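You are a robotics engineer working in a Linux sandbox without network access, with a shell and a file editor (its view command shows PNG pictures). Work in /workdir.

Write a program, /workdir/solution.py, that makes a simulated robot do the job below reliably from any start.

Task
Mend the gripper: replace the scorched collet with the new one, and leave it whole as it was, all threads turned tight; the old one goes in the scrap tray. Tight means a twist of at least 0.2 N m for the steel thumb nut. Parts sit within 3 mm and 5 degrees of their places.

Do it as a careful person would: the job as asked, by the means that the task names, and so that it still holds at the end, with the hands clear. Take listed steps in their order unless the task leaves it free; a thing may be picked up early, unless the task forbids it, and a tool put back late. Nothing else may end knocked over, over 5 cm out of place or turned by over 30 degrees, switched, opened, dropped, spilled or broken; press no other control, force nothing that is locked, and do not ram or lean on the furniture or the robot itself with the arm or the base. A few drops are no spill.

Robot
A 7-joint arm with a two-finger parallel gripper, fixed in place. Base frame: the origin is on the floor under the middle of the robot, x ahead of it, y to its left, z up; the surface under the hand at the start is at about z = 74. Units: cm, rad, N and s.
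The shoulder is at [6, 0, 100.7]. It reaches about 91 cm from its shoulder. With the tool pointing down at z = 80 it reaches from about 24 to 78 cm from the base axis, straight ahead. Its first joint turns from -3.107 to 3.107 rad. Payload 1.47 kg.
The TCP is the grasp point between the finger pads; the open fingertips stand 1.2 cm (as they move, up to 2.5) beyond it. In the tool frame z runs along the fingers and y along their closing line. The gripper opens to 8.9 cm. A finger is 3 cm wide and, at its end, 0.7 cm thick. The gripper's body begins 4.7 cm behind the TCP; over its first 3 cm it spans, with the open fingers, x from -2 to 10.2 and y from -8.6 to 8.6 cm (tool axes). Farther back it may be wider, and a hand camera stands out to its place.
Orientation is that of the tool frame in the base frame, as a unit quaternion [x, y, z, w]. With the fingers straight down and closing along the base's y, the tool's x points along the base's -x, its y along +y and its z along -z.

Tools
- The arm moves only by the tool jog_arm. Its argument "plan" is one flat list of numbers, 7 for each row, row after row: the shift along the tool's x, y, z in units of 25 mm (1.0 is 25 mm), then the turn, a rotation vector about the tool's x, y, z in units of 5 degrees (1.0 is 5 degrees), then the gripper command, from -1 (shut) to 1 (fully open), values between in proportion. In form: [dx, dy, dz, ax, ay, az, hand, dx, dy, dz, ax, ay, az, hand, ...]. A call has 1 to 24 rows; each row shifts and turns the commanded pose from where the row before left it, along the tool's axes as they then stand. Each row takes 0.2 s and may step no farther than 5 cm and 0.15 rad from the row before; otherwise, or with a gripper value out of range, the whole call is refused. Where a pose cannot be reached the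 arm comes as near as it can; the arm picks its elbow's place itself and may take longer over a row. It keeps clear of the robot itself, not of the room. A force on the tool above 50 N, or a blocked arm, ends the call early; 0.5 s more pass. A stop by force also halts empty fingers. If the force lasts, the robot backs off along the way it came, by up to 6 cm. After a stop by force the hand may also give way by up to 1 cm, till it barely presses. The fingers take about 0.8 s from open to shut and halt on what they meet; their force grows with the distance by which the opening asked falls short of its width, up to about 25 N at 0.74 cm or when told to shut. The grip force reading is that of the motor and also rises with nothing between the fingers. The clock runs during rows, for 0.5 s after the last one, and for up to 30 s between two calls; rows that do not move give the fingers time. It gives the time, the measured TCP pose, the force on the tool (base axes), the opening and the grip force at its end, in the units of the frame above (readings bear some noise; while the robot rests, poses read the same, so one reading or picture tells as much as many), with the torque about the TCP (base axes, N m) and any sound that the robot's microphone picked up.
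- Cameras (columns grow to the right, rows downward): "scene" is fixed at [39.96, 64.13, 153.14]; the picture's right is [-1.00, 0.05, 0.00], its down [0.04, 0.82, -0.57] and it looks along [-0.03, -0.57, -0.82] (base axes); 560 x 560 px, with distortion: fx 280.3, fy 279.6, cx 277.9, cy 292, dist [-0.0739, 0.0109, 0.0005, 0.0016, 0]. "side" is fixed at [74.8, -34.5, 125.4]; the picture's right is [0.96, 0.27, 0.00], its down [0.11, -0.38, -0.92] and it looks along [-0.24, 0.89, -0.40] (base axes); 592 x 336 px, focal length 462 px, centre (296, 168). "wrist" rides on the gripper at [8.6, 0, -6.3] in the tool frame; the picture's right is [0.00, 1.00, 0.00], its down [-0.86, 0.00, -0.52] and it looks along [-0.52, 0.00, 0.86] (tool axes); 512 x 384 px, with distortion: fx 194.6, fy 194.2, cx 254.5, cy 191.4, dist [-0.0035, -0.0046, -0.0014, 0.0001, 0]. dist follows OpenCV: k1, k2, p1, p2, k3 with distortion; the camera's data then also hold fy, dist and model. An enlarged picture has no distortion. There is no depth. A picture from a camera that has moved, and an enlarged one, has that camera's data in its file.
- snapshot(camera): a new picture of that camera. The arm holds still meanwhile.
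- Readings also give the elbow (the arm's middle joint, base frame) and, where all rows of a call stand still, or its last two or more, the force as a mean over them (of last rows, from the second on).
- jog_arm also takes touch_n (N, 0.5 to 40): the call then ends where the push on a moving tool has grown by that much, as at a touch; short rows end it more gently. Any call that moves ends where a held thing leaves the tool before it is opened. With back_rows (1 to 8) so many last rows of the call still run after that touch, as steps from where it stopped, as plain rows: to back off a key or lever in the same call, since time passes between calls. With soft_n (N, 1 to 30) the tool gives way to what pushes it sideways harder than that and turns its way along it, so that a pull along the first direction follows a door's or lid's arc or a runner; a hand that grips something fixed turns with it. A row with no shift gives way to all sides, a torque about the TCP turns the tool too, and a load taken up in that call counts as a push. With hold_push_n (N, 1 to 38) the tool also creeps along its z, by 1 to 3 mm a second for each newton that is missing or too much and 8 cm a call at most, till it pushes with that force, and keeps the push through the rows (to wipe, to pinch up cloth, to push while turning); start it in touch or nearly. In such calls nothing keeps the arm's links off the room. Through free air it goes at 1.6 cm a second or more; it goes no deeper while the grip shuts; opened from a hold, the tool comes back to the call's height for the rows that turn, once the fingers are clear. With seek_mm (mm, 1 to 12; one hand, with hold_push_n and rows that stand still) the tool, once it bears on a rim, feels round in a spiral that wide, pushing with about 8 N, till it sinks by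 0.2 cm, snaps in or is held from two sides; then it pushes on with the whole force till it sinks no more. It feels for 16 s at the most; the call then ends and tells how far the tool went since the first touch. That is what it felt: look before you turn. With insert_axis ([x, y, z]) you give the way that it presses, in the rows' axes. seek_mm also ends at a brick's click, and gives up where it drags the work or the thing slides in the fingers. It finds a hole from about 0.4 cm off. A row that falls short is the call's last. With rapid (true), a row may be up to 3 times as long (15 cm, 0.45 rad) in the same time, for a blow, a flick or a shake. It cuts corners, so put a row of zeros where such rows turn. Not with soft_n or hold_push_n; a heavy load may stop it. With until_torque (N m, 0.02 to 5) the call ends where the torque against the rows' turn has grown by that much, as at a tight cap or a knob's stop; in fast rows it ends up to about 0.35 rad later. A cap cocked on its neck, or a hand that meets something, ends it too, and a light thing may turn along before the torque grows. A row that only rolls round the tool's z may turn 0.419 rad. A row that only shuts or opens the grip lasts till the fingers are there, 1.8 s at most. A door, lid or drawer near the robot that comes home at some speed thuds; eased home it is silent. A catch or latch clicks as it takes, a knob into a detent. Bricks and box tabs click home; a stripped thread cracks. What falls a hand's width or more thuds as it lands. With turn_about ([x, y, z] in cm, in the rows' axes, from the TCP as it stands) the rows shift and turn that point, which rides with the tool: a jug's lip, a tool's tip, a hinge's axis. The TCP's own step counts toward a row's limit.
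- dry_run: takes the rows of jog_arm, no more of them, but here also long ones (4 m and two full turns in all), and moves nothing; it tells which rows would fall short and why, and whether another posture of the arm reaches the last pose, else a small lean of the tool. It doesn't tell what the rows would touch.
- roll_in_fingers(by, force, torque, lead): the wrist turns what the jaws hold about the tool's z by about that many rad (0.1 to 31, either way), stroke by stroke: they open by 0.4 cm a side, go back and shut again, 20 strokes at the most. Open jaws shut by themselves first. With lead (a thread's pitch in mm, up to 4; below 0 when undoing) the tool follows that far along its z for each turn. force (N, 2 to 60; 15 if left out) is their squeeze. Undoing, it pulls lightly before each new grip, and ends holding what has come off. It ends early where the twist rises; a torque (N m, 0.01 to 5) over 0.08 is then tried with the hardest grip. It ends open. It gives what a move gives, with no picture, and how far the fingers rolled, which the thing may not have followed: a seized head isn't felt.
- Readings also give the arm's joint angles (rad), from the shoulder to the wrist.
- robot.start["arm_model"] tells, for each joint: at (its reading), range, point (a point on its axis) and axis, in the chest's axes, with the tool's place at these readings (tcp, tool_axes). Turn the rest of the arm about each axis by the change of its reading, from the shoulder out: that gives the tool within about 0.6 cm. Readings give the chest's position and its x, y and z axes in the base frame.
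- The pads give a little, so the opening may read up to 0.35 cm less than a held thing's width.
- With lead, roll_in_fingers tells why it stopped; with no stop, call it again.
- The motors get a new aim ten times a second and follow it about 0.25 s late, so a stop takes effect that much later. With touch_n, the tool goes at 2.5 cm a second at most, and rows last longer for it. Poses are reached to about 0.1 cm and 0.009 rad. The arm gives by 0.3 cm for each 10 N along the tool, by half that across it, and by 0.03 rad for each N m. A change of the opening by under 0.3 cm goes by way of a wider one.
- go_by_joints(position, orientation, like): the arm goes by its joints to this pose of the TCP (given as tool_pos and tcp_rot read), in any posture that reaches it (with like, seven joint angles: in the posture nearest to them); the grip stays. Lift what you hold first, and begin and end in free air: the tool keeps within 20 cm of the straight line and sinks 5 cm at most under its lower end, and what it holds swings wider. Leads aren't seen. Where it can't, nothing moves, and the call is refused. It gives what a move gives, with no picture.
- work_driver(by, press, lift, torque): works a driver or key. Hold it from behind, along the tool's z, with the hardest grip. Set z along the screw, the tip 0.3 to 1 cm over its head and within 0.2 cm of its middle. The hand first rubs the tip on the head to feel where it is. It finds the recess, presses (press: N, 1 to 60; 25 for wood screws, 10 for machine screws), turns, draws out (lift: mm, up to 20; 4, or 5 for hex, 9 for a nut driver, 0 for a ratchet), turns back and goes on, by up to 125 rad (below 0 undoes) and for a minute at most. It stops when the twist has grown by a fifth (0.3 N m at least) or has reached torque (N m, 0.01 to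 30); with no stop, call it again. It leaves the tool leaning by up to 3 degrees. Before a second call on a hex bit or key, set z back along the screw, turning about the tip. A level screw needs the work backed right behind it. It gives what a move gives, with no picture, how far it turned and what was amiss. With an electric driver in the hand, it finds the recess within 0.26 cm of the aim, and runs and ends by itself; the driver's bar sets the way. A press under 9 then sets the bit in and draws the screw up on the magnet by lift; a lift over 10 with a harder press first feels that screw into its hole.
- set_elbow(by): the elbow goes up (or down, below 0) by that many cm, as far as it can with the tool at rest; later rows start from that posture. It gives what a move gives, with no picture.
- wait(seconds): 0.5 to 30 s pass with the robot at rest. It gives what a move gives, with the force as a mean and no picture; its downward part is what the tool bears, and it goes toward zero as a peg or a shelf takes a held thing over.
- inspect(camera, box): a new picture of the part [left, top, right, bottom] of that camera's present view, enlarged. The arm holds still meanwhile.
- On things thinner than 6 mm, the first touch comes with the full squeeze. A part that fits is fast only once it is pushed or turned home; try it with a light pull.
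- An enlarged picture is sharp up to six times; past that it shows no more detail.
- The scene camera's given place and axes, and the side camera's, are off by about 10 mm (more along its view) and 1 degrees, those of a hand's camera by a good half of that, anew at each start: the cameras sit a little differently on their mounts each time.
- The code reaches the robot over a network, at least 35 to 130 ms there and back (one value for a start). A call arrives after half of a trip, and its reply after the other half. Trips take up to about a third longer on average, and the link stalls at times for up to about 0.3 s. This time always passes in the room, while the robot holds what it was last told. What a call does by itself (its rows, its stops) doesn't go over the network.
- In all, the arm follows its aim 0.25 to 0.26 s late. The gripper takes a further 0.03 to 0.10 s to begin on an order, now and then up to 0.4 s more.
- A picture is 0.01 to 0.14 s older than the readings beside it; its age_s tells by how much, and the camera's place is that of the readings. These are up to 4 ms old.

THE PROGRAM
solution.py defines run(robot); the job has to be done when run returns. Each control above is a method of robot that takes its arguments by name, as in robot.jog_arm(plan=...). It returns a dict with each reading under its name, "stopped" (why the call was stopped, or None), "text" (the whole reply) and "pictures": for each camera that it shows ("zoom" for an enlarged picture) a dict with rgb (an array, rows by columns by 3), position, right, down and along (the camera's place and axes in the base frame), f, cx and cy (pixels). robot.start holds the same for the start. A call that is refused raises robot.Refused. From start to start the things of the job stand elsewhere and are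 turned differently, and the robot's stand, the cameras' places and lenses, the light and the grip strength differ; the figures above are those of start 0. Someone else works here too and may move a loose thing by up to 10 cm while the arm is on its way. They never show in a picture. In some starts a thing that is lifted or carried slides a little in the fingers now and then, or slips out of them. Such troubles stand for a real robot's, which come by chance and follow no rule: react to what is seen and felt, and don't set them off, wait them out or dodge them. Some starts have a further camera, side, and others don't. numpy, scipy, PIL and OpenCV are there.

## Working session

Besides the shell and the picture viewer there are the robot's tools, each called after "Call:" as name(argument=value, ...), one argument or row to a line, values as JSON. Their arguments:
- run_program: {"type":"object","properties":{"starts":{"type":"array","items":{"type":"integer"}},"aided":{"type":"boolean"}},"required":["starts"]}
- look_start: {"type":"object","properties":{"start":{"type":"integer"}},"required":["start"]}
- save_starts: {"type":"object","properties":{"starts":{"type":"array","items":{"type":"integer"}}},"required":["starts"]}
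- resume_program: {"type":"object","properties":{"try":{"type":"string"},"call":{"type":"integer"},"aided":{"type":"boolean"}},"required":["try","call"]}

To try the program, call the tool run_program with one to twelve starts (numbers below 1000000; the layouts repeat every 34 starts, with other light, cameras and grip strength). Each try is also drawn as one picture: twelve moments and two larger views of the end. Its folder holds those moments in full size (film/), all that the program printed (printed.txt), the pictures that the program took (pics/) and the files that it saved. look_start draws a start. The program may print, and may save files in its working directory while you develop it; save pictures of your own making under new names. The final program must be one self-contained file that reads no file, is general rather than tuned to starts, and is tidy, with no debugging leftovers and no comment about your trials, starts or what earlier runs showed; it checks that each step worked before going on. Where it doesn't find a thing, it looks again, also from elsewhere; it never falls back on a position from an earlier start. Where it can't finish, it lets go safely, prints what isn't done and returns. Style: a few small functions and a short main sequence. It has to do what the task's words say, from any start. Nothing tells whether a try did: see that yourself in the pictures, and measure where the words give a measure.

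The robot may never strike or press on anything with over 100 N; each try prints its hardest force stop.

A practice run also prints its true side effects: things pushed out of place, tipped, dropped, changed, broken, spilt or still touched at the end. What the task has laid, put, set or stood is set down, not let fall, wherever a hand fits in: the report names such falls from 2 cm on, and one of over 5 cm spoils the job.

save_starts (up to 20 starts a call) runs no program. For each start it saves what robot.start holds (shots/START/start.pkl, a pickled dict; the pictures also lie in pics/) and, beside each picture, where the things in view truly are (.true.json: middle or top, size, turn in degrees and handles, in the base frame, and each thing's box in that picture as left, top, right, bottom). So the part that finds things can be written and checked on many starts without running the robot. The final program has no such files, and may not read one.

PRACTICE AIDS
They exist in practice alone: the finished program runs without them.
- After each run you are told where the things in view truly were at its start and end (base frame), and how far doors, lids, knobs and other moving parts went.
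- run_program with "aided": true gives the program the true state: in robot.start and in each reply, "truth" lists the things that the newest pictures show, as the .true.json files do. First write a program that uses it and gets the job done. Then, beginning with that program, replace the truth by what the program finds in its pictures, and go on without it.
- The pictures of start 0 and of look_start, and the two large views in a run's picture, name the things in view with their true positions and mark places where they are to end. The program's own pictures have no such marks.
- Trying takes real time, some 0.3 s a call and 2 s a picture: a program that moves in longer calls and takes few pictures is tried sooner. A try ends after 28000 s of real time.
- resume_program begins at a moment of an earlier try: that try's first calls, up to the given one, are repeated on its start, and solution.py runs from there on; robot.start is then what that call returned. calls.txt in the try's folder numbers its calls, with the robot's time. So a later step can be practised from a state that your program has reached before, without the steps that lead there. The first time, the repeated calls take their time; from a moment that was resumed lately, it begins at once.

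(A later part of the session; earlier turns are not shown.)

```bash
cd /workdir; grep -n -A150 "HAND lifted new collet" runs/010_start7/log.txt | tail -n 152 | cut -c1-200
```

```text
--
209:HAND lifted new collet 2.52 [ 0.06 -0.04  1.75] (108.0, 0)
210-   err [ 0.2   0.15 -0.05] 407.6 [60.7, -18.05, 88.95] yaw -89.8 tilt 0.2 0.0 F [0.78, 0.51, 0.18] Tz 0.01 w 2.52 21.9 q -1.318 0.705 
211-HAND carried new collet 2.52 [0.05 0.01 1.75] (108.0, 0)
212-   err [ 0.09  0.   -0.05] 409.0 [60.59, -18.15, 85.3] yaw -89.8 tilt 0.2 0.0 F [0.24, 0.18, -0.26] Tz 0.01 w 2.52 22.2 q -1.281 0.675 
213-   err [-0.05 -0.1   0.04] 411.1 [60.48, -18.25, 84.47] yaw -89.8 tilt 0.2 0.0 F [0.5, 0.3, -0.2] Tz 0.01 w 2.52 22.6 q -1.269 0.668 
214-   err [-0.04 -0.07  0.07] 411.9 [60.46, -18.22, 84.02] yaw -89.8 tilt 0.1 0.1 F [1.7, 1.2, -0.7] Tz -0.01 w 2.52 21.5 q -1.262 0.665 
215-   err [-0.06 -0.07  0.32] 413.8 [60.44, -18.22, 83.57] yaw -89.8 tilt 0.2 0.0 F [1.1, 1.0, 0.4] Tz -0.01 w 2.52 21.6 q -1.253 0.665 {'stopped': "stopped in row 7: the force on the tool changed by
216-   err [ 0.03 -0.1   0.32] 415.3 [60.53, -18.25, 83.57] yaw -89.8 tilt 0.2 0.0 F [0.5, 0.4, 0.4] Tz 0.0 w 2.52 21.5 q -1.251 0.667 {'stopped': "stopped in row 4: the force on the tool changed by a
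217-PUT new collet [ 0.03 -0.1   0.02]
218-  jaws err [0. 0. 0.] 416.4 [60.53, -18.25, 83.57] yaw -89.8 tilt 0.2 0.0 F [0.18, 0.2, 0.15] Tz -0.01 w 4.24 0.0 q -1.251 0.667 
219-   err [ 0.01  0.08 -0.11] 417.4 [60.54, -18.17, 88.89] yaw -89.8 tilt 0.1 -0.1 F [0.3, 0.3, 0.5] Tz -0.01 w 4.24 0.1 q -1.311 0.707 
220-   err [ 0.18 -0.22 -0.16] 419.5 [48.68, -33.22, 88.84] yaw -89.8 tilt 0.2 0.0 F [-0.27, -0.24, 0.09] Tz 0.0 w 4.24 0.0 q -1.368 0.342 
221-   err [ 0.1  -0.13  0.07] 421.3 [48.6, -33.13, 85.07] yaw -89.8 tilt 0.2 0.0 F [0.09, -0.03, -0.13] Tz 0.03 w 8.87 0.1 q -1.3 0.316 
222-  jaws err [ 0.07 -0.09  0.05] 422.7 [48.6, -33.13, 85.07] yaw -89.8 tilt 0.2 -0.1 F [-0.13, 0.37, -0.21] Tz 0.0 w 6.39 0.1 q -1.3 0.316 
223-   err [-0.24 -0.06  0.21] 424.3 [48.36, -33.16, 77.9] yaw -89.8 tilt 0.2 -0.1 F [0.33, -0.02, -0.25] Tz 0.01 w 6.39 0.0 q -1.171 0.258 
224-   err [-0.19 -0.1   0.03] 425.8 [48.41, -33.2, 76.42] yaw -89.8 tilt 0.1 -0.1 F [0.18, -0.21, -0.34] Tz 0.01 w 6.39 0.1 q -1.155 0.243 
225-  jaws err [-0.11 -0.06  0.05] 427.1 [48.43, -33.19, 76.45] yaw -89.8 tilt 0.2 0.0 F [0.17, -0.07, 0.47] Tz -0.01 w 4.81 20.8 q -1.154 0.243 
226-   err [ 0.01  0.29 -0.03] 433.0 [48.52, -32.86, 88.97] yaw -89.8 tilt 0.2 -0.1 F [0.0, 0.5, -1.0] Tz 0.0 w 4.81 22.1 q -1.374 0.344 
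227-HAND lifted silver keeper plate 4.81 [-0.06  0.03  2.07] (-90.0, 0)
228-   err [-0.03  0.25  0.12] 435.0 [60.47, -19.75, 89.12] yaw -89.9 tilt 0.2 0.0 F [0.25, 0.77, -1.22] Tz -0.04 w 4.81 22.4 q -1.314 0.684 
229-HAND carried silver keeper plate 4.81 [-0.05  0.08  2.02] (-90.0, 0)
230-   err [ 0.03  0.05 -0.  ] 436.2 [60.6, -20.0, 87.82] yaw -89.9 tilt 0.2 0.0 F [0.49, -0.13, -1.74] Tz 0.02 w 4.81 21.9 q -1.292 0.677 
231-   err [-0.01  0.02 -0.14] 438.4 [60.57, -20.01, 86.78] yaw -90.0 tilt 0.2 0.0 F [-0.3, -0.2, -1.8] Tz -0.01 w 4.81 21.8 q -1.276 0.672 
232-   err [-0.06  0.05  0.05] 440.5 [60.51, -20.0, 83.07] yaw -89.9 tilt 0.2 0.0 F [0.3, 0.2, -1.6] Tz -0.02 w 4.81 22.6 q -1.22 0.651 
233-   err [-0.01  0.07  0.33] 442.0 [60.56, -19.98, 82.65] yaw -90.0 tilt 0.2 0.0 F [-0.7, 0.4, -0.4] Tz -0.05 w 4.81 22.2 q -1.211 0.651 {'stopped': "stopped in row 5: the force on the tool changed 
234-   err [-0.01  0.07  0.33] 443.3 [60.56, -19.98, 82.65] yaw -90.0 tilt 0.2 0.0 F [-0.5, -0.6, 1.1] Tz -0.05 w 4.81 21.5 q -1.21 0.651 {'stopped': "stopped in row 4: the force on the tool changed b
235-PUT silver keeper plate [-0.01  0.07  0.03]
236-  jaws err [0.   0.01 0.  ] 444.5 [60.56, -19.97, 82.65] yaw -90.0 tilt 0.2 0.0 F [-0.23, -0.02, -0.07] Tz -0.01 w 6.42 0.1 q -1.21 0.651 
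237-   err [ 0.03  0.01 -0.13] 445.6 [60.59, -19.97, 88.87] yaw -90.0 tilt 0.2 0.0 F [0.2, -0.4, 0.4] Tz -0.02 w 6.42 0.1 q -1.278 0.698 
238-   err [ 0.13 -0.09 -0.09] 447.8 [39.63, -13.09, 88.91] yaw -90.0 tilt 0.2 0.0 F [-0.4, 0.23, 0.2] Tz -0.04 w 6.42 0.0 q -1.92 0.524 
239-   err [ 0.02 -0.09 -0.05] 449.5 [39.52, -13.09, 84.95] yaw -90.0 tilt 0.2 0.0 F [0.02, 0.24, -0.22] Tz -0.01 w 8.84 0.1 q -1.792 0.496 
240-  jaws err [ 0.01 -0.06 -0.03] 451.2 [39.52, -13.09, 84.96] yaw -90.0 tilt 0.2 0.0 F [0.04, 0.02, 0.08] Tz -0.03 w 3.21 0.0 q -1.792 0.496 
241-   err [-0.17  0.12 -0.07] 452.7 [39.43, -12.98, 78.73] yaw -90.0 tilt 0.2 0.0 F [0.06, -0.21, -0.22] Tz -0.01 w 3.21 0.1 q -1.531 0.431 
242-   err [-0.15  0.1   0.11] 454.5 [39.45, -13.0, 76.91] yaw -90.0 tilt 0.2 0.0 F [-0.17, 0.35, 0.22] Tz 0.0 w 3.21 0.1 q -1.442 0.403 
243-  jaws err [-0.1   0.07  0.08] 455.8 [39.45, -13.0, 76.91] yaw -90.0 tilt 0.2 0.0 F [0.02, -0.02, -0.02] Tz -0.02 w 1.59 21.3 q -1.442 0.403 
244-   err [-0.   -0.09 -0.09] 461.4 [39.52, -13.14, 88.91] yaw -90.0 tilt 0.2 0.0 F [0.2, 0.5, 0.3] Tz 0.03 w 1.59 22.2 q -1.927 0.529 
245-HAND lifted white spacer 1.59 [0.06 0.03 1.91] (-92.0, 0)
246-   err [-0.07 -0.04 -0.08] 463.7 [60.43, -11.24, 88.92] yaw -90.0 tilt -0.2 0.0 F [0.34, 0.32, -0.13] Tz 0.0 w 1.59 21.4 q -1.34 0.815 
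247-HAND carried white spacer 1.59 [0.06 0.02 1.92] (-92.0, 0)
248-   err [ 0.02 -0.02  0.02] 464.9 [60.55, -11.16, 88.34] yaw -90.0 tilt -0.2 0.0 F [0.0, -0.24, -0.7] Tz 0.01 w 1.59 21.8 q -1.33 0.813 
249-   err [ 0.05 -0.01  0.33] 467.0 [60.59, -11.16, 87.76] yaw -90.0 tilt -0.2 0.0 F [-0.3, -0.8, -0.5] Tz -0.01 w 1.59 21.9 q -1.318 0.812 {'stopped': "stopped in row 7: the force on the tool change
250-BLOCKED white spacer [ 0.06 -0.02  3.84]
251-   err [ 0.02  0.02 -0.05] 468.9 [60.55, -11.12, 84.27] yaw -90.1 tilt 0.1 0.1 F [-3.0, 1.2, 1.1] Tz 0.04 w 1.59 22.1 q -1.26 0.789 
252-   err [0.03 0.03 0.27] 470.5 [60.56, -11.11, 83.89] yaw -90.1 tilt 0.2 -0.0 F [-0.5, 0.2, 0.2] Tz -0.01 w 1.59 21.7 q -1.253 0.787 {'stopped': "stopped in row 5: the force on the tool changed by 
253-   err [0.03 0.03 0.27] 471.7 [60.56, -11.11, 83.89] yaw -90.0 tilt 0.2 0.0 F [-0.6, 0.1, 0.0] Tz -0.01 w 1.59 21.9 q -1.253 0.787 {'stopped': "stopped in row 3: the force on the tool changed by a
254-PUT white spacer [ 0.03  0.03 -0.03]
255-  jaws err [ 0.04 -0.1   0.01] 473.0 [60.6, -11.21, 83.9] yaw -90.0 tilt 0.2 0.0 F [0.01, 0.38, -0.06] Tz -0.01 w 3.2 0.0 q -1.251 0.787 
256-   err [ 0.01 -0.08  0.21] 474.0 [60.58, -11.22, 89.21] yaw -90.0 tilt -0.2 -0.2 F [0.1, 0.6, 0.6] Tz 0.01 w 3.2 0.0 q -1.319 0.833 
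257-   err [-0.06  0.12  0.4 ] 476.1 [39.44, -19.88, 89.4] yaw -90.2 tilt -0.2 0.0 F [-0.5, -0.12, -0.21] Tz 0.05 w 3.2 0.1 q -1.85 0.44 
258-   err [-0.1  -0.02  0.21] 477.9 [39.4, -20.02, 85.21] yaw -90.2 tilt -0.3 0.2 F [0.01, 0.09, -0.34] Tz 0.0 w 8.87 0.0 q -1.702 0.417 
259-  jaws err [-0.06 -0.01  0.15] 479.5 [39.41, -20.02, 85.21] yaw -90.2 tilt -0.3 0.2 F [0.08, -0.07, -0.12] Tz -0.01 w 3.23 0.0 q -1.702 0.417 
260-   err [ 0.08 -0.05 -0.06] 481.1 [39.68, -20.15, 78.74] yaw -90.2 tilt -0.3 0.2 F [0.4, -0.17, -0.21] Tz 0.02 w 3.23 0.1 q -1.405 0.346 
261-   err [ 0.   -0.17 -0.01] 482.9 [39.6, -20.27, 76.79] yaw -90.2 tilt -0.3 0.2 F [0.47, 0.03, -0.12] Tz 0.01 w 3.23 0.1 q -1.312 0.309 
262-  jaws err [ 0.   -0.14 -0.08] 484.2 [39.6, -20.29, 76.72] yaw -90.2 tilt -0.3 0.2 F [0.04, -0.07, -0.11] Tz 0.02 w 1.61 22.0 q -1.311 0.309 
263-   err [ 0.1   0.05 -0.15] 489.9 [39.7, -20.14, 88.85] yaw -90.2 tilt -0.3 0.0 F [0.9, 0.8, -0.9] Tz -0.03 w 1.61 22.2 q -1.82 0.45 
264-HAND lifted white spacer 1.61 [-0.14 -0.01  1.65] (-89.0, 0)
265-   err [0.19 0.32 0.01] 492.2 [60.69, -28.48, 89.01] yaw -90.2 tilt -0.3 0.2 F [0.97, -0.14, 0.01] Tz 0.03 w 1.61 21.9 q -1.131 0.653 
266-HAND carried white spacer 1.61 [-0.18 -0.02  1.71] (-89.0, 0)
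267-   err [ 0.1   0.09 -0.04] 493.4 [60.59, -28.89, 88.07] yaw -90.2 tilt -0.3 0.2 F [0.13, -0.05, -0.26] Tz -0.01 w 1.61 21.4 q -1.119 0.642 
268-   err [ 0.07 -0.05 -0.05] 495.6 [60.59, -29.0, 87.15] yaw -90.2 tilt -0.3 0.2 F [-0.2, 0.3, 0.1] Tz 0.0 w 1.61 21.8 q -1.108 0.637 
269-   err [-0.01  0.01  0.11] 497.4 [60.48, -28.97, 84.22] yaw -90.2 tilt -0.3 0.2 F [0.6, 1.9, -0.8] Tz 0.01 w 1.61 22.5 q -1.098 0.611 
270-   err [ 0.03 -0.02  0.27] 499.4 [60.52, -29.0, 83.68] yaw -90.2 tilt -0.2 0.1 F [-0.2, 1.5, -0.2] Tz -0.01 w 1.61 22.2 q -1.091 0.609 {'stopped': "stopped in row 7: the force on the tool changed 
271-   err [ 0.04 -0.02  0.27] 500.8 [60.53, -29.0, 83.68] yaw -90.2 tilt -0.2 0.1 F [-0.1, 1.1, 1.1] Tz -0.01 w 1.61 21.8 q -1.089 0.611 {'stopped': "stopped in row 4: the force on the tool changed b
272-PUT white spacer [ 0.04 -0.02 -0.03]
273-  jaws err [ 0.   -0.01  0.  ] 501.9 [60.53, -29.01, 83.68] yaw -90.2 tilt -0.2 0.1 F [0.15, 0.38, 0.07] Tz 0.0 w 3.2 0.1 q -1.089 0.611 
274-   err [-0.09  0.14 -0.04] 502.9 [60.44, -28.86, 88.96] yaw -90.2 tilt -0.2 0.1 F [-0.9, 0.8, 0.5] Tz 0.02 w 3.2 0.2 q -1.127 0.642 
275-   err [0.26 0.07 0.16] 505.1 [48.76, -10.93, 89.16] yaw -90.2 tilt -0.2 0.1 F [-0.04, 0.23, 0.0] Tz 0.01 w 3.2 0.1 q -1.63 0.761 
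276-   err [0.1  0.02 0.06] 506.8 [48.6, -10.98, 85.06] yaw -90.0 tilt -0.3 0.2 F [0.16, 0.02, 0.01] Tz 0.0 w 8.86 0.0 q -1.499 0.724 
277-  jaws err [0.07 0.01 0.04] 508.3 [48.6, -10.98, 85.06] yaw -90.0 tilt -0.3 0.2 F [0.13, 0.09, -0.25] Tz 0.01 w 6.39 0.1 q -1.499 0.724 
278-   err [-0.17 -0.05 -0.05] 509.9 [48.23, -11.15, 77.64] yaw -90.0 tilt -0.3 0.2 F [0.01, -0.27, -0.35] Tz -0.02 w 6.39 0.1 q -1.25 0.627 
279-   err [-0.14  0.02  0.  ] 511.4 [48.26, -11.08, 76.39] yaw -90.0 tilt -0.2 0.1 F [-0.17, 0.08, 0.03] Tz 0.0 w 6.39 0.1 q -1.204 0.611 
280-  jaws err [-0.09  0.01  0.01] 512.7 [48.27, -11.08, 76.4] yaw -90.0 tilt -0.2 0.1 F [0.18, 0.05, 0.24] Tz 0.0 w 4.82 21.2 q -1.204 0.611 
281-   err [-0.06 -0.11 -0.03] 518.5 [48.27, -11.2, 88.97] yaw -90.0 tilt -0.3 0.2 F [1.0, -0.8, 0.1] Tz 0.02 w 4.82 22.2 q -1.637 0.756 
282-HAND lifted black stripper plate 4.82 [ 0.11 -0.04  1.97] (-90.0, 0)
283-   err [ 0.1  -0.13 -0.07] 520.5 [60.6, -20.13, 88.93] yaw -90.0 tilt 0.0 0.2 F [0.75, -0.08, -0.73] Tz 0.01 w 4.82 22.0 q -1.187 0.74 
284-HAND carried black stripper plate 4.82 [0.08 0.   2.03] (-90.0, 0)
285-   err [ 0.   -0.04  0.04] 521.7 [60.5, -19.97, 87.87] yaw -90.0 tilt 0.0 0.2 F [-0.2, -0.17, -1.15] Tz 0.01 w 4.82 21.4 q -1.176 0.735 
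286-   err [-0.06  0.11 -0.09] 523.9 [60.44, -19.83, 86.85] yaw -90.0 tilt 0.0 0.2 F [0.8, -0.5, -1.0] Tz -0.03 w 4.82 21.6 q -1.162 0.73 
287-   err [-0.06  0.05 -0.04] 524.9 [60.44, -19.88, 85.79] yaw -90.0 tilt 0.2 0.0 F [0.0, 0.7, -1.6] Tz 0.01 w 4.82 21.6 q -1.147 0.723 
288-   err [0.06 0.   0.26] 526.8 [60.56, -19.93, 85.39] yaw -90.0 tilt 0.0 0.2 F [-0.1, -0.9, 0.4] Tz 0.01 w 4.82 21.9 q -1.136 0.723 {'stopped': "stopped in row 7: the force on the tool changed by a
289-   err [ 0.05 -0.01  0.26] 528.2 [60.55, -19.94, 85.39] yaw -90.0 tilt 0.1 0.1 F [0.4, 1.2, 2.9] Tz 0.01 w 4.82 21.7 q -1.136 0.721 
290-PUT black stripper plate [ 0.05 -0.01 -0.04]
291-  jaws err [ 0.02 -0.01  0.17] 529.8 [60.54, -19.94, 85.38] yaw -90.0 tilt 0.0 0.2 F [0.01, 0.01, 0.11] Tz -0.01 w 6.42 0.0 q -1.136 0.723 
292-   err [-0.22 -0.05 -0.01] 530.7 [60.3, -19.99, 88.99] yaw -90.0 tilt 0.1 0.1 F [-0.2, 0.7, -0.1] Tz -0.02 w 6.42 0.1 q -1.176 0.747 
293-   err [ 0.09 -0.16 -0.2 ] 533.1 [39.59, -6.16, 88.8] yaw -90.0 tilt 0.0 0.2 F [-0.69, 0.38, 0.34] Tz -0.03 w 6.42 0.1 q -2.011 0.764 
294-   err [ 0.05 -0.02 -0.22] 534.9 [39.55, -6.02, 84.78] yaw -90.0 tilt 0.0 0.2 F [0.47, -0.3, -0.16] Tz 0.03 w 8.91 0.0 q -1.874 0.744 
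295-  jaws err [ 0.03 -0.01 -0.15] 536.3 [39.55, -6.02, 84.78] yaw -90.0 tilt 0.0 0.2 F [0.12, 0.07, -0.13] Tz 0.02 w 4.27 0.1 q -1.874 0.744 
296-   err [-0.01 -0.06 -0.13] 537.8 [39.69, -6.16, 78.5] yaw -90.0 tilt 0.0 0.2 F [0.09, -0.54, -0.48] Tz 0.01 w 4.27 0.1 q -1.56 0.682 
297-   err [-0.08  0.   -0.06] 539.6 [39.62, -6.1, 76.57] yaw -90.0 tilt 0.0 0.2 F [0.2, -0.35, -0.12] Tz -0.03 w 4.27 0.0 q -1.443 0.651 
298-  jaws err [-0.06 -0.01 -0.04] 540.9 [39.62, -6.11, 76.57] yaw -90.0 tilt 0.0 0.2 F [0.1, -0.07, 0.05] Tz 0.0 w 2.67 21.7 q -1.443 0.651 
299-   err [-0.08  0.06  0.01] 546.6 [39.58, -6.04, 89.01] yaw -90.0 tilt 0.0 0.2 F [0.2, 0.1, -0.8] Tz 0.02 w 2.67 21.7 q -2.019 0.771 
300-HAND lifted steel thumb nut 2.67 [-0.03 -0.02  1.81] (-143.0, 1)
301-   err [ 0.07  0.12 -0.01] 552.1 [54.88, -9.68, 88.99] yaw 73.2 tilt 0.1 -0.1 F [-0.3, -0.8, 0.4] Tz -0.01 w 2.67 21.6 q -1.862 -1.058 
302-   err [ 0.09 -0.04  0.07] 554.9 [60.59, -11.24, 89.07] yaw 134.2 tilt 0.2 0.2 F [-0.03, 0.02, -0.2] Tz -0.02 w 2.67 21.9 q -1.862 -2.03 
303-HAND carried steel thumb nut 2.67 [0.02 0.03 1.87] (82.0, 1)
304-   err [-0.05 -0.03  0.08] 556.2 [60.44, -11.27, 88.1] yaw 134.2 tilt 0.2 0.2 F [0.08, 0.15, -0.57] Tz 0.02 w 2.67 22.0 q -1.871 -2.021 
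305-   err [ 0.02 -0.02 -0.13] 558.0 [60.5, -11.27, 87.21] yaw 134.2 tilt 0.1 0.2 F [-0.6, 2.0, -0.3] Tz 0.01 w 2.67 21.5 q -1.883 -2.018 
306-   err [0.02 0.07 0.12] 559.6 [60.51, -11.17, 86.94] yaw 134.2 tilt 0.0 0.1 F [0.4, 0.5, -0.3] Tz 0.0 w 2.67 21.7 q -1.888 -2.011 {'stopped': "stopped in row 6: the force on the tool changed by as
307-   err [0.02 0.07 0.12] 560.8 [60.51, -11.17, 86.94] yaw 134.2 tilt 0.0 0.1 F [-3.2, 0.9, 2.6] Tz 0.0 w 2.67 21.9 q -1.888 -2.012 
308-PUT steel thumb nut [ 0.02  0.07 -0.18]
309-  spin err [0.01 0.02 0.04] 564.6 [60.51, -11.2, 86.83] yaw -158.4 tilt 0.2 0.2 F [0.9, 2.7, 0.1] Tz 0.02 w 2.63 22.0 q -2.606 2.74 
310-  jaws err [-0.01 -0.12  0.04] 565.8 [60.49, -11.34, 86.83] yaw -157.9 tilt 0.2 0.2 F [0.48, 0.62, 0.04] Tz -0.01 w 4.02 0.1 q -2.604 2.73 
311-  spin err [ 0.03 -0.11  0.02] 569.0 [60.52, -11.37, 86.82] yaw 134.5 tilt 0.3 0.2 F [1.1, -0.9, -0.1] Tz -0.02 w 4.02 0.0 q -1.785 -1.96 
312-  jaws err [0.01 0.08 0.04] 570.1 [60.5, -11.18, 86.84] yaw 134.5 tilt 0.0 0.0 F [0.98, 1.75, 0.22] Tz -0.02 w 2.62 22.5 q -1.787 -1.958 
313-  spin err [0.02 0.07 0.02] 574.0 [60.52, -11.16, 86.76] yaw -157.9 tilt 0.3 0.2 F [0.7, 2.8, -0.6] Tz 0.06 w 2.62 21.9 q -2.609 2.731 
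314-  jaws err [-0.07 -0.09  0.05] 575.3 [60.43, -11.32, 86.79] yaw -158.1 tilt 0.4 0.2 F [0.38, 0.75, -0.42] Tz 0.01 w 4.05 0.1 q -2.608 2.733 
315-  spin err [-0.07  0.05  0.19] 578.6 [60.41, -11.21, 86.95] yaw 134.6 tilt 0.1 -0.0 F [0.9, -0.8, 0.9] Tz 0.0 w 4.05 0.1 q -1.782 -1.958 
316-  jaws err [-0.01  0.11  0.14] 580.0 [60.47, -11.15, 86.9] yaw 134.6 tilt 0.2 0.2 F [1.3, 0.83, -0.17] Tz 0.02 w 2.67 21.7 q -1.782 -1.96 
317-  spin err [-0.01  0.04  0.04] 583.7 [60.46, -11.19, 86.77] yaw -158.0 tilt -0.0 0.2 F [-0.5, 2.6, -0.2] Tz -0.02 w 2.67 22.2 q -2.611 2.731 
318-  jaws err [ 0.02 -0.09  0.15] 584.9 [60.49, -11.32, 86.88] yaw -157.9 tilt 0.1 0.1 F [0.01, 0.49, -0.42] Tz 0.02 w 3.97 0.1 q -2.609 2.728 
319-  spin err [-0.03 -0.02  0.08] 588.1 [60.45, -11.27, 86.85] yaw 134.8 tilt 0.3 0.0 F [0.0, -0.5, 0.1] Tz 0.03 w 3.97 0.1 q -1.787 -1.965 
320-  jaws err [0.03 0.04 0.12] 589.5 [60.51, -11.21, 86.89] yaw 134.3 tilt 0.3 0.1 F [1.56, 0.53, 0.28] Tz 0.01 w 2.67 21.6 q -1.787 -1.958 
321-  spin err [0.04 0.06 0.05] 593.4 [60.53, -11.18, 86.79] yaw -158.2 tilt 0.3 0.2 F [1.5, 3.3, 1.0] Tz 0.03 w 2.67 21.6 q -2.611 2.737 
322-  jaws err [-0.04 -0.01  0.05] 594.7 [60.45, -11.25, 86.79] yaw -157.7 tilt 0.3 0.2 F [0.06, 0.84, 0.09] Tz 0.01 w 4.0 0.0 q -2.608 2.726 
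323-  spin err [ 0.04 -0.1   0.12] 598.0 [60.52, -11.34, 86.87] yaw 134.8 tilt 0.0 0.1 F [0.1, 0.1, 0.0] Tz -0.01 w 4.0 0.1 q -1.784 -1.965 
324-  jaws err [0.04 0.04 0.09] 599.2 [60.52, -11.2, 86.84] yaw 134.8 tilt 0.1 0.2 F [0.76, 1.35, -0.31] Tz 0.02 w 2.69 21.6 q -1.784 -1.963 
325-  spin err [-0.02  0.02  0.03] 603.0 [60.47, -11.21, 86.74] yaw -157.7 tilt 0.3 0.3 F [2.4, 3.5, 0.7] Tz 0.04 w 2.63 21.9 q -2.608 2.724 
326-  jaws err [-0.03 -0.04  0.18] 604.1 [60.46, -11.27, 86.89] yaw -157.7 tilt -0.1 -0.1 F [0.24, 0.53, -0.69] Tz -0.01 w 4.05 0.1 q -2.609 2.73 
327-  spin err [0.05 0.01 0.17] 607.4 [60.53, -11.23, 86.93] yaw 134.9 tilt 0.0 0.1 F [0.5, 0.0, 0.0] Tz -0.04 w 4.05 0.2 q -1.785 -1.969 
328-  jaws err [0.07 0.03 0.14] 608.7 [60.55, -11.21, 86.9] yaw 134.5 tilt -0.1 0.2 F [0.34, 0.36, -0.18] Tz 0.03 w 2.64 22.1 q -1.787 -1.96 
329-  spin err [0.07 0.07 0.08] 612.5 [60.57, -11.16, 86.81] yaw -157.9 tilt 0.1 0.1 F [0.4, 2.7, -0.3] Tz 0.02 w 2.64 22.3 q -2.608 2.731 
330-  jaws err [-0.05 -0.05  0.13] 613.7 [60.45, -11.28, 86.86] yaw -157.6 tilt 0.1 0.1 F [0.07, 0.57, -0.25] Tz 0.02 w 4.08 0.0 q -2.604 2.724 
331-  spin err [-0.04 -0.    0.11] 616.9 [60.45, -11.25, 86.88] yaw 134.8 tilt 0.2 0.2 F [0.3, -0.2, 0.3] Tz -0.01 w 4.08 0.0 q -1.784 -1.965 
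332-  jaws err [0.03 0.05 0.1 ] 618.3 [60.52, -11.2, 86.87] yaw 135.0 tilt 0.2 0.3 F [1.87, 0.64, 0.05] Tz 0.0 w 2.7 21.3 q -1.782 -1.965 
333-  spin err [0.02 0.07 0.03] 622.0 [60.52, -11.16, 86.76] yaw -157.9 tilt 0.1 0.0 F [2.9, 1.8, -0.6] Tz -0.01 w 2.7 22.1 q -2.611 2.731 
334-  jaws err [-0.03 -0.06  0.18] 623.2 [60.47, -11.29, 86.91] yaw -157.3 tilt 0.1 0.0 F [0.18, 0.49, -0.27] Tz -0.01 w 4.0 0.0 q -2.609 2.719 
335-  spin err [ 0.05 -0.01 -0.01] 626.4 [60.54, -11.26, 86.78] yaw 134.8 tilt 0.3 0.1 F [-0.1, 0.0, -0.1] Tz 0.0 w 4.0 0.1 q -1.782 -1.963 
336-  jaws err [ 0.07 -0.   -0.01] 627.7 [60.56, -11.25, 86.78] yaw 134.7 tilt 0.3 0.1 F [0.86, 0.26, 0.02] Tz -0.01 w 2.7 22.3 q -1.784 -1.962 
337-  spin err [-0.02  0.04 -0.01] 631.4 [60.49, -11.21, 86.7] yaw -97.3 tilt 0.1 0.1 F [1.6, 0.9, 0.4] Tz -0.06 w 2.6 22.2 q -2.417 1.752 {'stopped': 'stopped in row 14: the torque grew by the amount
338-  jaws err [0. 0. 0.] 632.5 [60.49, -11.21, 86.7] yaw -96.6 tilt 0.1 0.1 F [0.07, -0.03, -0.31] Tz -0.03 w 4.05 0.1 q -2.416 1.744 
339-ROLL 662.5 [60.48, -11.17, 86.58] yaw -21.0 tilt 0.5 0.3 F [-0.16, -0.14, 0.02] Tz -0.02 w 4.0 0.1 q -1.923 0.681 {'fingers rolled': 4.992, 'strokes': 3}
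340-TIGHT 7 {'name': 'steel thumb nut', 'centre': [60.5, -11.2, 84.5], 'size': [2.7, 2.7, 1.5], 'yaw': -115.0, 'tilt': 0, 'foot_top_z': [83.7, 85.2]}
341-   err [-0.1  -0.02  0.04] 667.9 [60.38, -11.19, 86.62] yaw 134.6 tilt -0.3 0.4 F [0.7, 0.1, 0.9] Tz -0.02 w 4.0 0.1 q -1.651 -1.899 
342-  jaws err [0.   0.04 0.04] 669.1 [60.45, -11.14, 86.63] yaw 134.7 tilt -0.2 0.4 F [1.99, 0.66, -0.16] Tz 0.04 w 2.63 21.5 q -1.651 -1.899 
343-  spin err [0.05 0.02 0.12] 670.5 [60.5, -11.15, 86.65] yaw 106.6 tilt -0.3 0.4 F [-0.1, 0.8, -1.7] Tz -0.01 w 2.63 21.8 q -1.682 -1.422 {'stopped': 'stopped in row 3: the torque grew by the amoun
344-  jaws err [0. 0. 0.] 671.6 [60.5, -11.15, 86.65] yaw 106.6 tilt -0.3 0.4 F [0.04, -0.18, 0.11] Tz -0.01 w 4.03 0.1 q -1.684 -1.422 
345-ROLL 694.0 [60.61, -11.2, 86.62] yaw 0.7 tilt -0.3 0.6 F [-0.02, 0.13, 0.09] Tz 0.01 w 3.99 0.2 q -1.841 0.344 {'fingers rolled': 4.992, 'strokes': 3}
346-TIGHT 8 {'name': 'steel thumb nut', 'centre': [60.5, -11.2, 84.5], 'size': [2.7, 2.7, 1.5], 'yaw': -151.0, 'tilt': 0, 'foot_top_z': [83.7, 85.2]}
347-   err [-0.03  0.03  0.02] 698.9 [60.58, -11.17, 86.64] yaw 134.2 tilt 0.2 -0.2 F [-1.0, 0.3, 0.0] Tz -0.05 w 3.99 0.0 q -1.637 -1.878 
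348-  jaws err [-0.05 -0.03 -0.03] 700.0 [60.55, -11.22, 86.6] yaw 134.4 tilt 0.1 -0.3 F [-1.42, -0.96, 0.69] Tz 0.1 w 2.61 21.7 q -1.637 -1.88 
349-  spin err [-0.06  0.01  0.06] 700.9 [60.53, -11.19, 86.61] yaw 127.7 tilt 0.1 -0.2 F [0.0, -0.6, -0.3] Tz 0.0 w 2.66 21.5 q -1.646 -1.77 {'stopped': 'stopped in row 2: the torque grew by the amou
350-  jaws err [0. 0. 0.] 702.1 [60.53, -11.19, 86.61] yaw 127.7 tilt 0.1 -0.2 F [0.06, 0.28, -0.38] Tz -0.01 w 4.01 0.1 q -1.646 -1.77 
351-ROLL 725.1 [60.4, -11.2, 86.53] yaw 21.8 tilt 0.1 -0.1 F [-0.03, 0.07, -0.12] Tz 0.03 w 4.03 0.0 q -1.794 0.009 {'fingers rolled': 4.992, 'strokes': 3}
352-TIGHT 9 {'name': 'steel thumb nut', 'centre': [60.5, -11.2, 84.5], 'size': [2.7, 2.7, 1.5], 'yaw': -170.0, 'tilt': 0, 'foot_top_z': [83.7, 85.2]}
353-   err [0.01 0.02 0.02] 729.3 [60.41, -11.18, 86.55] yaw 134.7 tilt -0.1 0.4 F [-1.3, 0.4, -0.8] Tz 0.01 w 4.03 0.0 q -1.632 -1.888 
354-  jaws err [0.06 0.08 0.01] 730.7 [60.46, -11.11, 86.55] yaw 134.7 tilt 0.0 0.4 F [1.54, 0.84, 0.03] Tz 0.07 w 2.67 22.0 q -1.632 -1.888 
355-  spin err [0.08 0.03 0.08] 731.8 [60.5, -11.14, 86.55] yaw 105.1 tilt -0.0 0.3 F [-0.5, 0.3, 0.2] Tz -0.04 w 2.67 22.2 q -1.667 -1.386 {'stopped': 'stopped in row 3: the torque grew by the amount
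356-  jaws err [0. 0. 0.] 733.0 [60.5, -11.14, 86.55] yaw 105.1 tilt -0.0 0.3 F [0.17, -0.12, -0.29] Tz -0.02 w 3.98 0.0 q -1.667 -1.388 
357-ROLL 753.0 [60.55, -11.19, 86.48] yaw -0.8 tilt 0.1 0.1 F [-0.25, 0.13, 0.0] Tz -0.04 w 4.1 0.1 q -1.85 0.374 {'fingers rolled': 4.992, 'strokes': 3}
358-TIGHT 10 {'name': 'steel thumb nut', 'centre': [60.5, -11.2, 84.5], 'size': [2.7, 2.7, 1.5], 'yaw': -172.0, 'tilt': 0, 'foot_top_z': [83.7, 85.2]}
359-   err [ 0.06 -0.01 -0.04] 757.9 [60.61, -11.2, 86.44] yaw 134.2 tilt -0.1 0.4 F [-0.5, -0.1, -0.1] Tz -0.01 w 4.1 0.0 q -1.641 -1.885 
```

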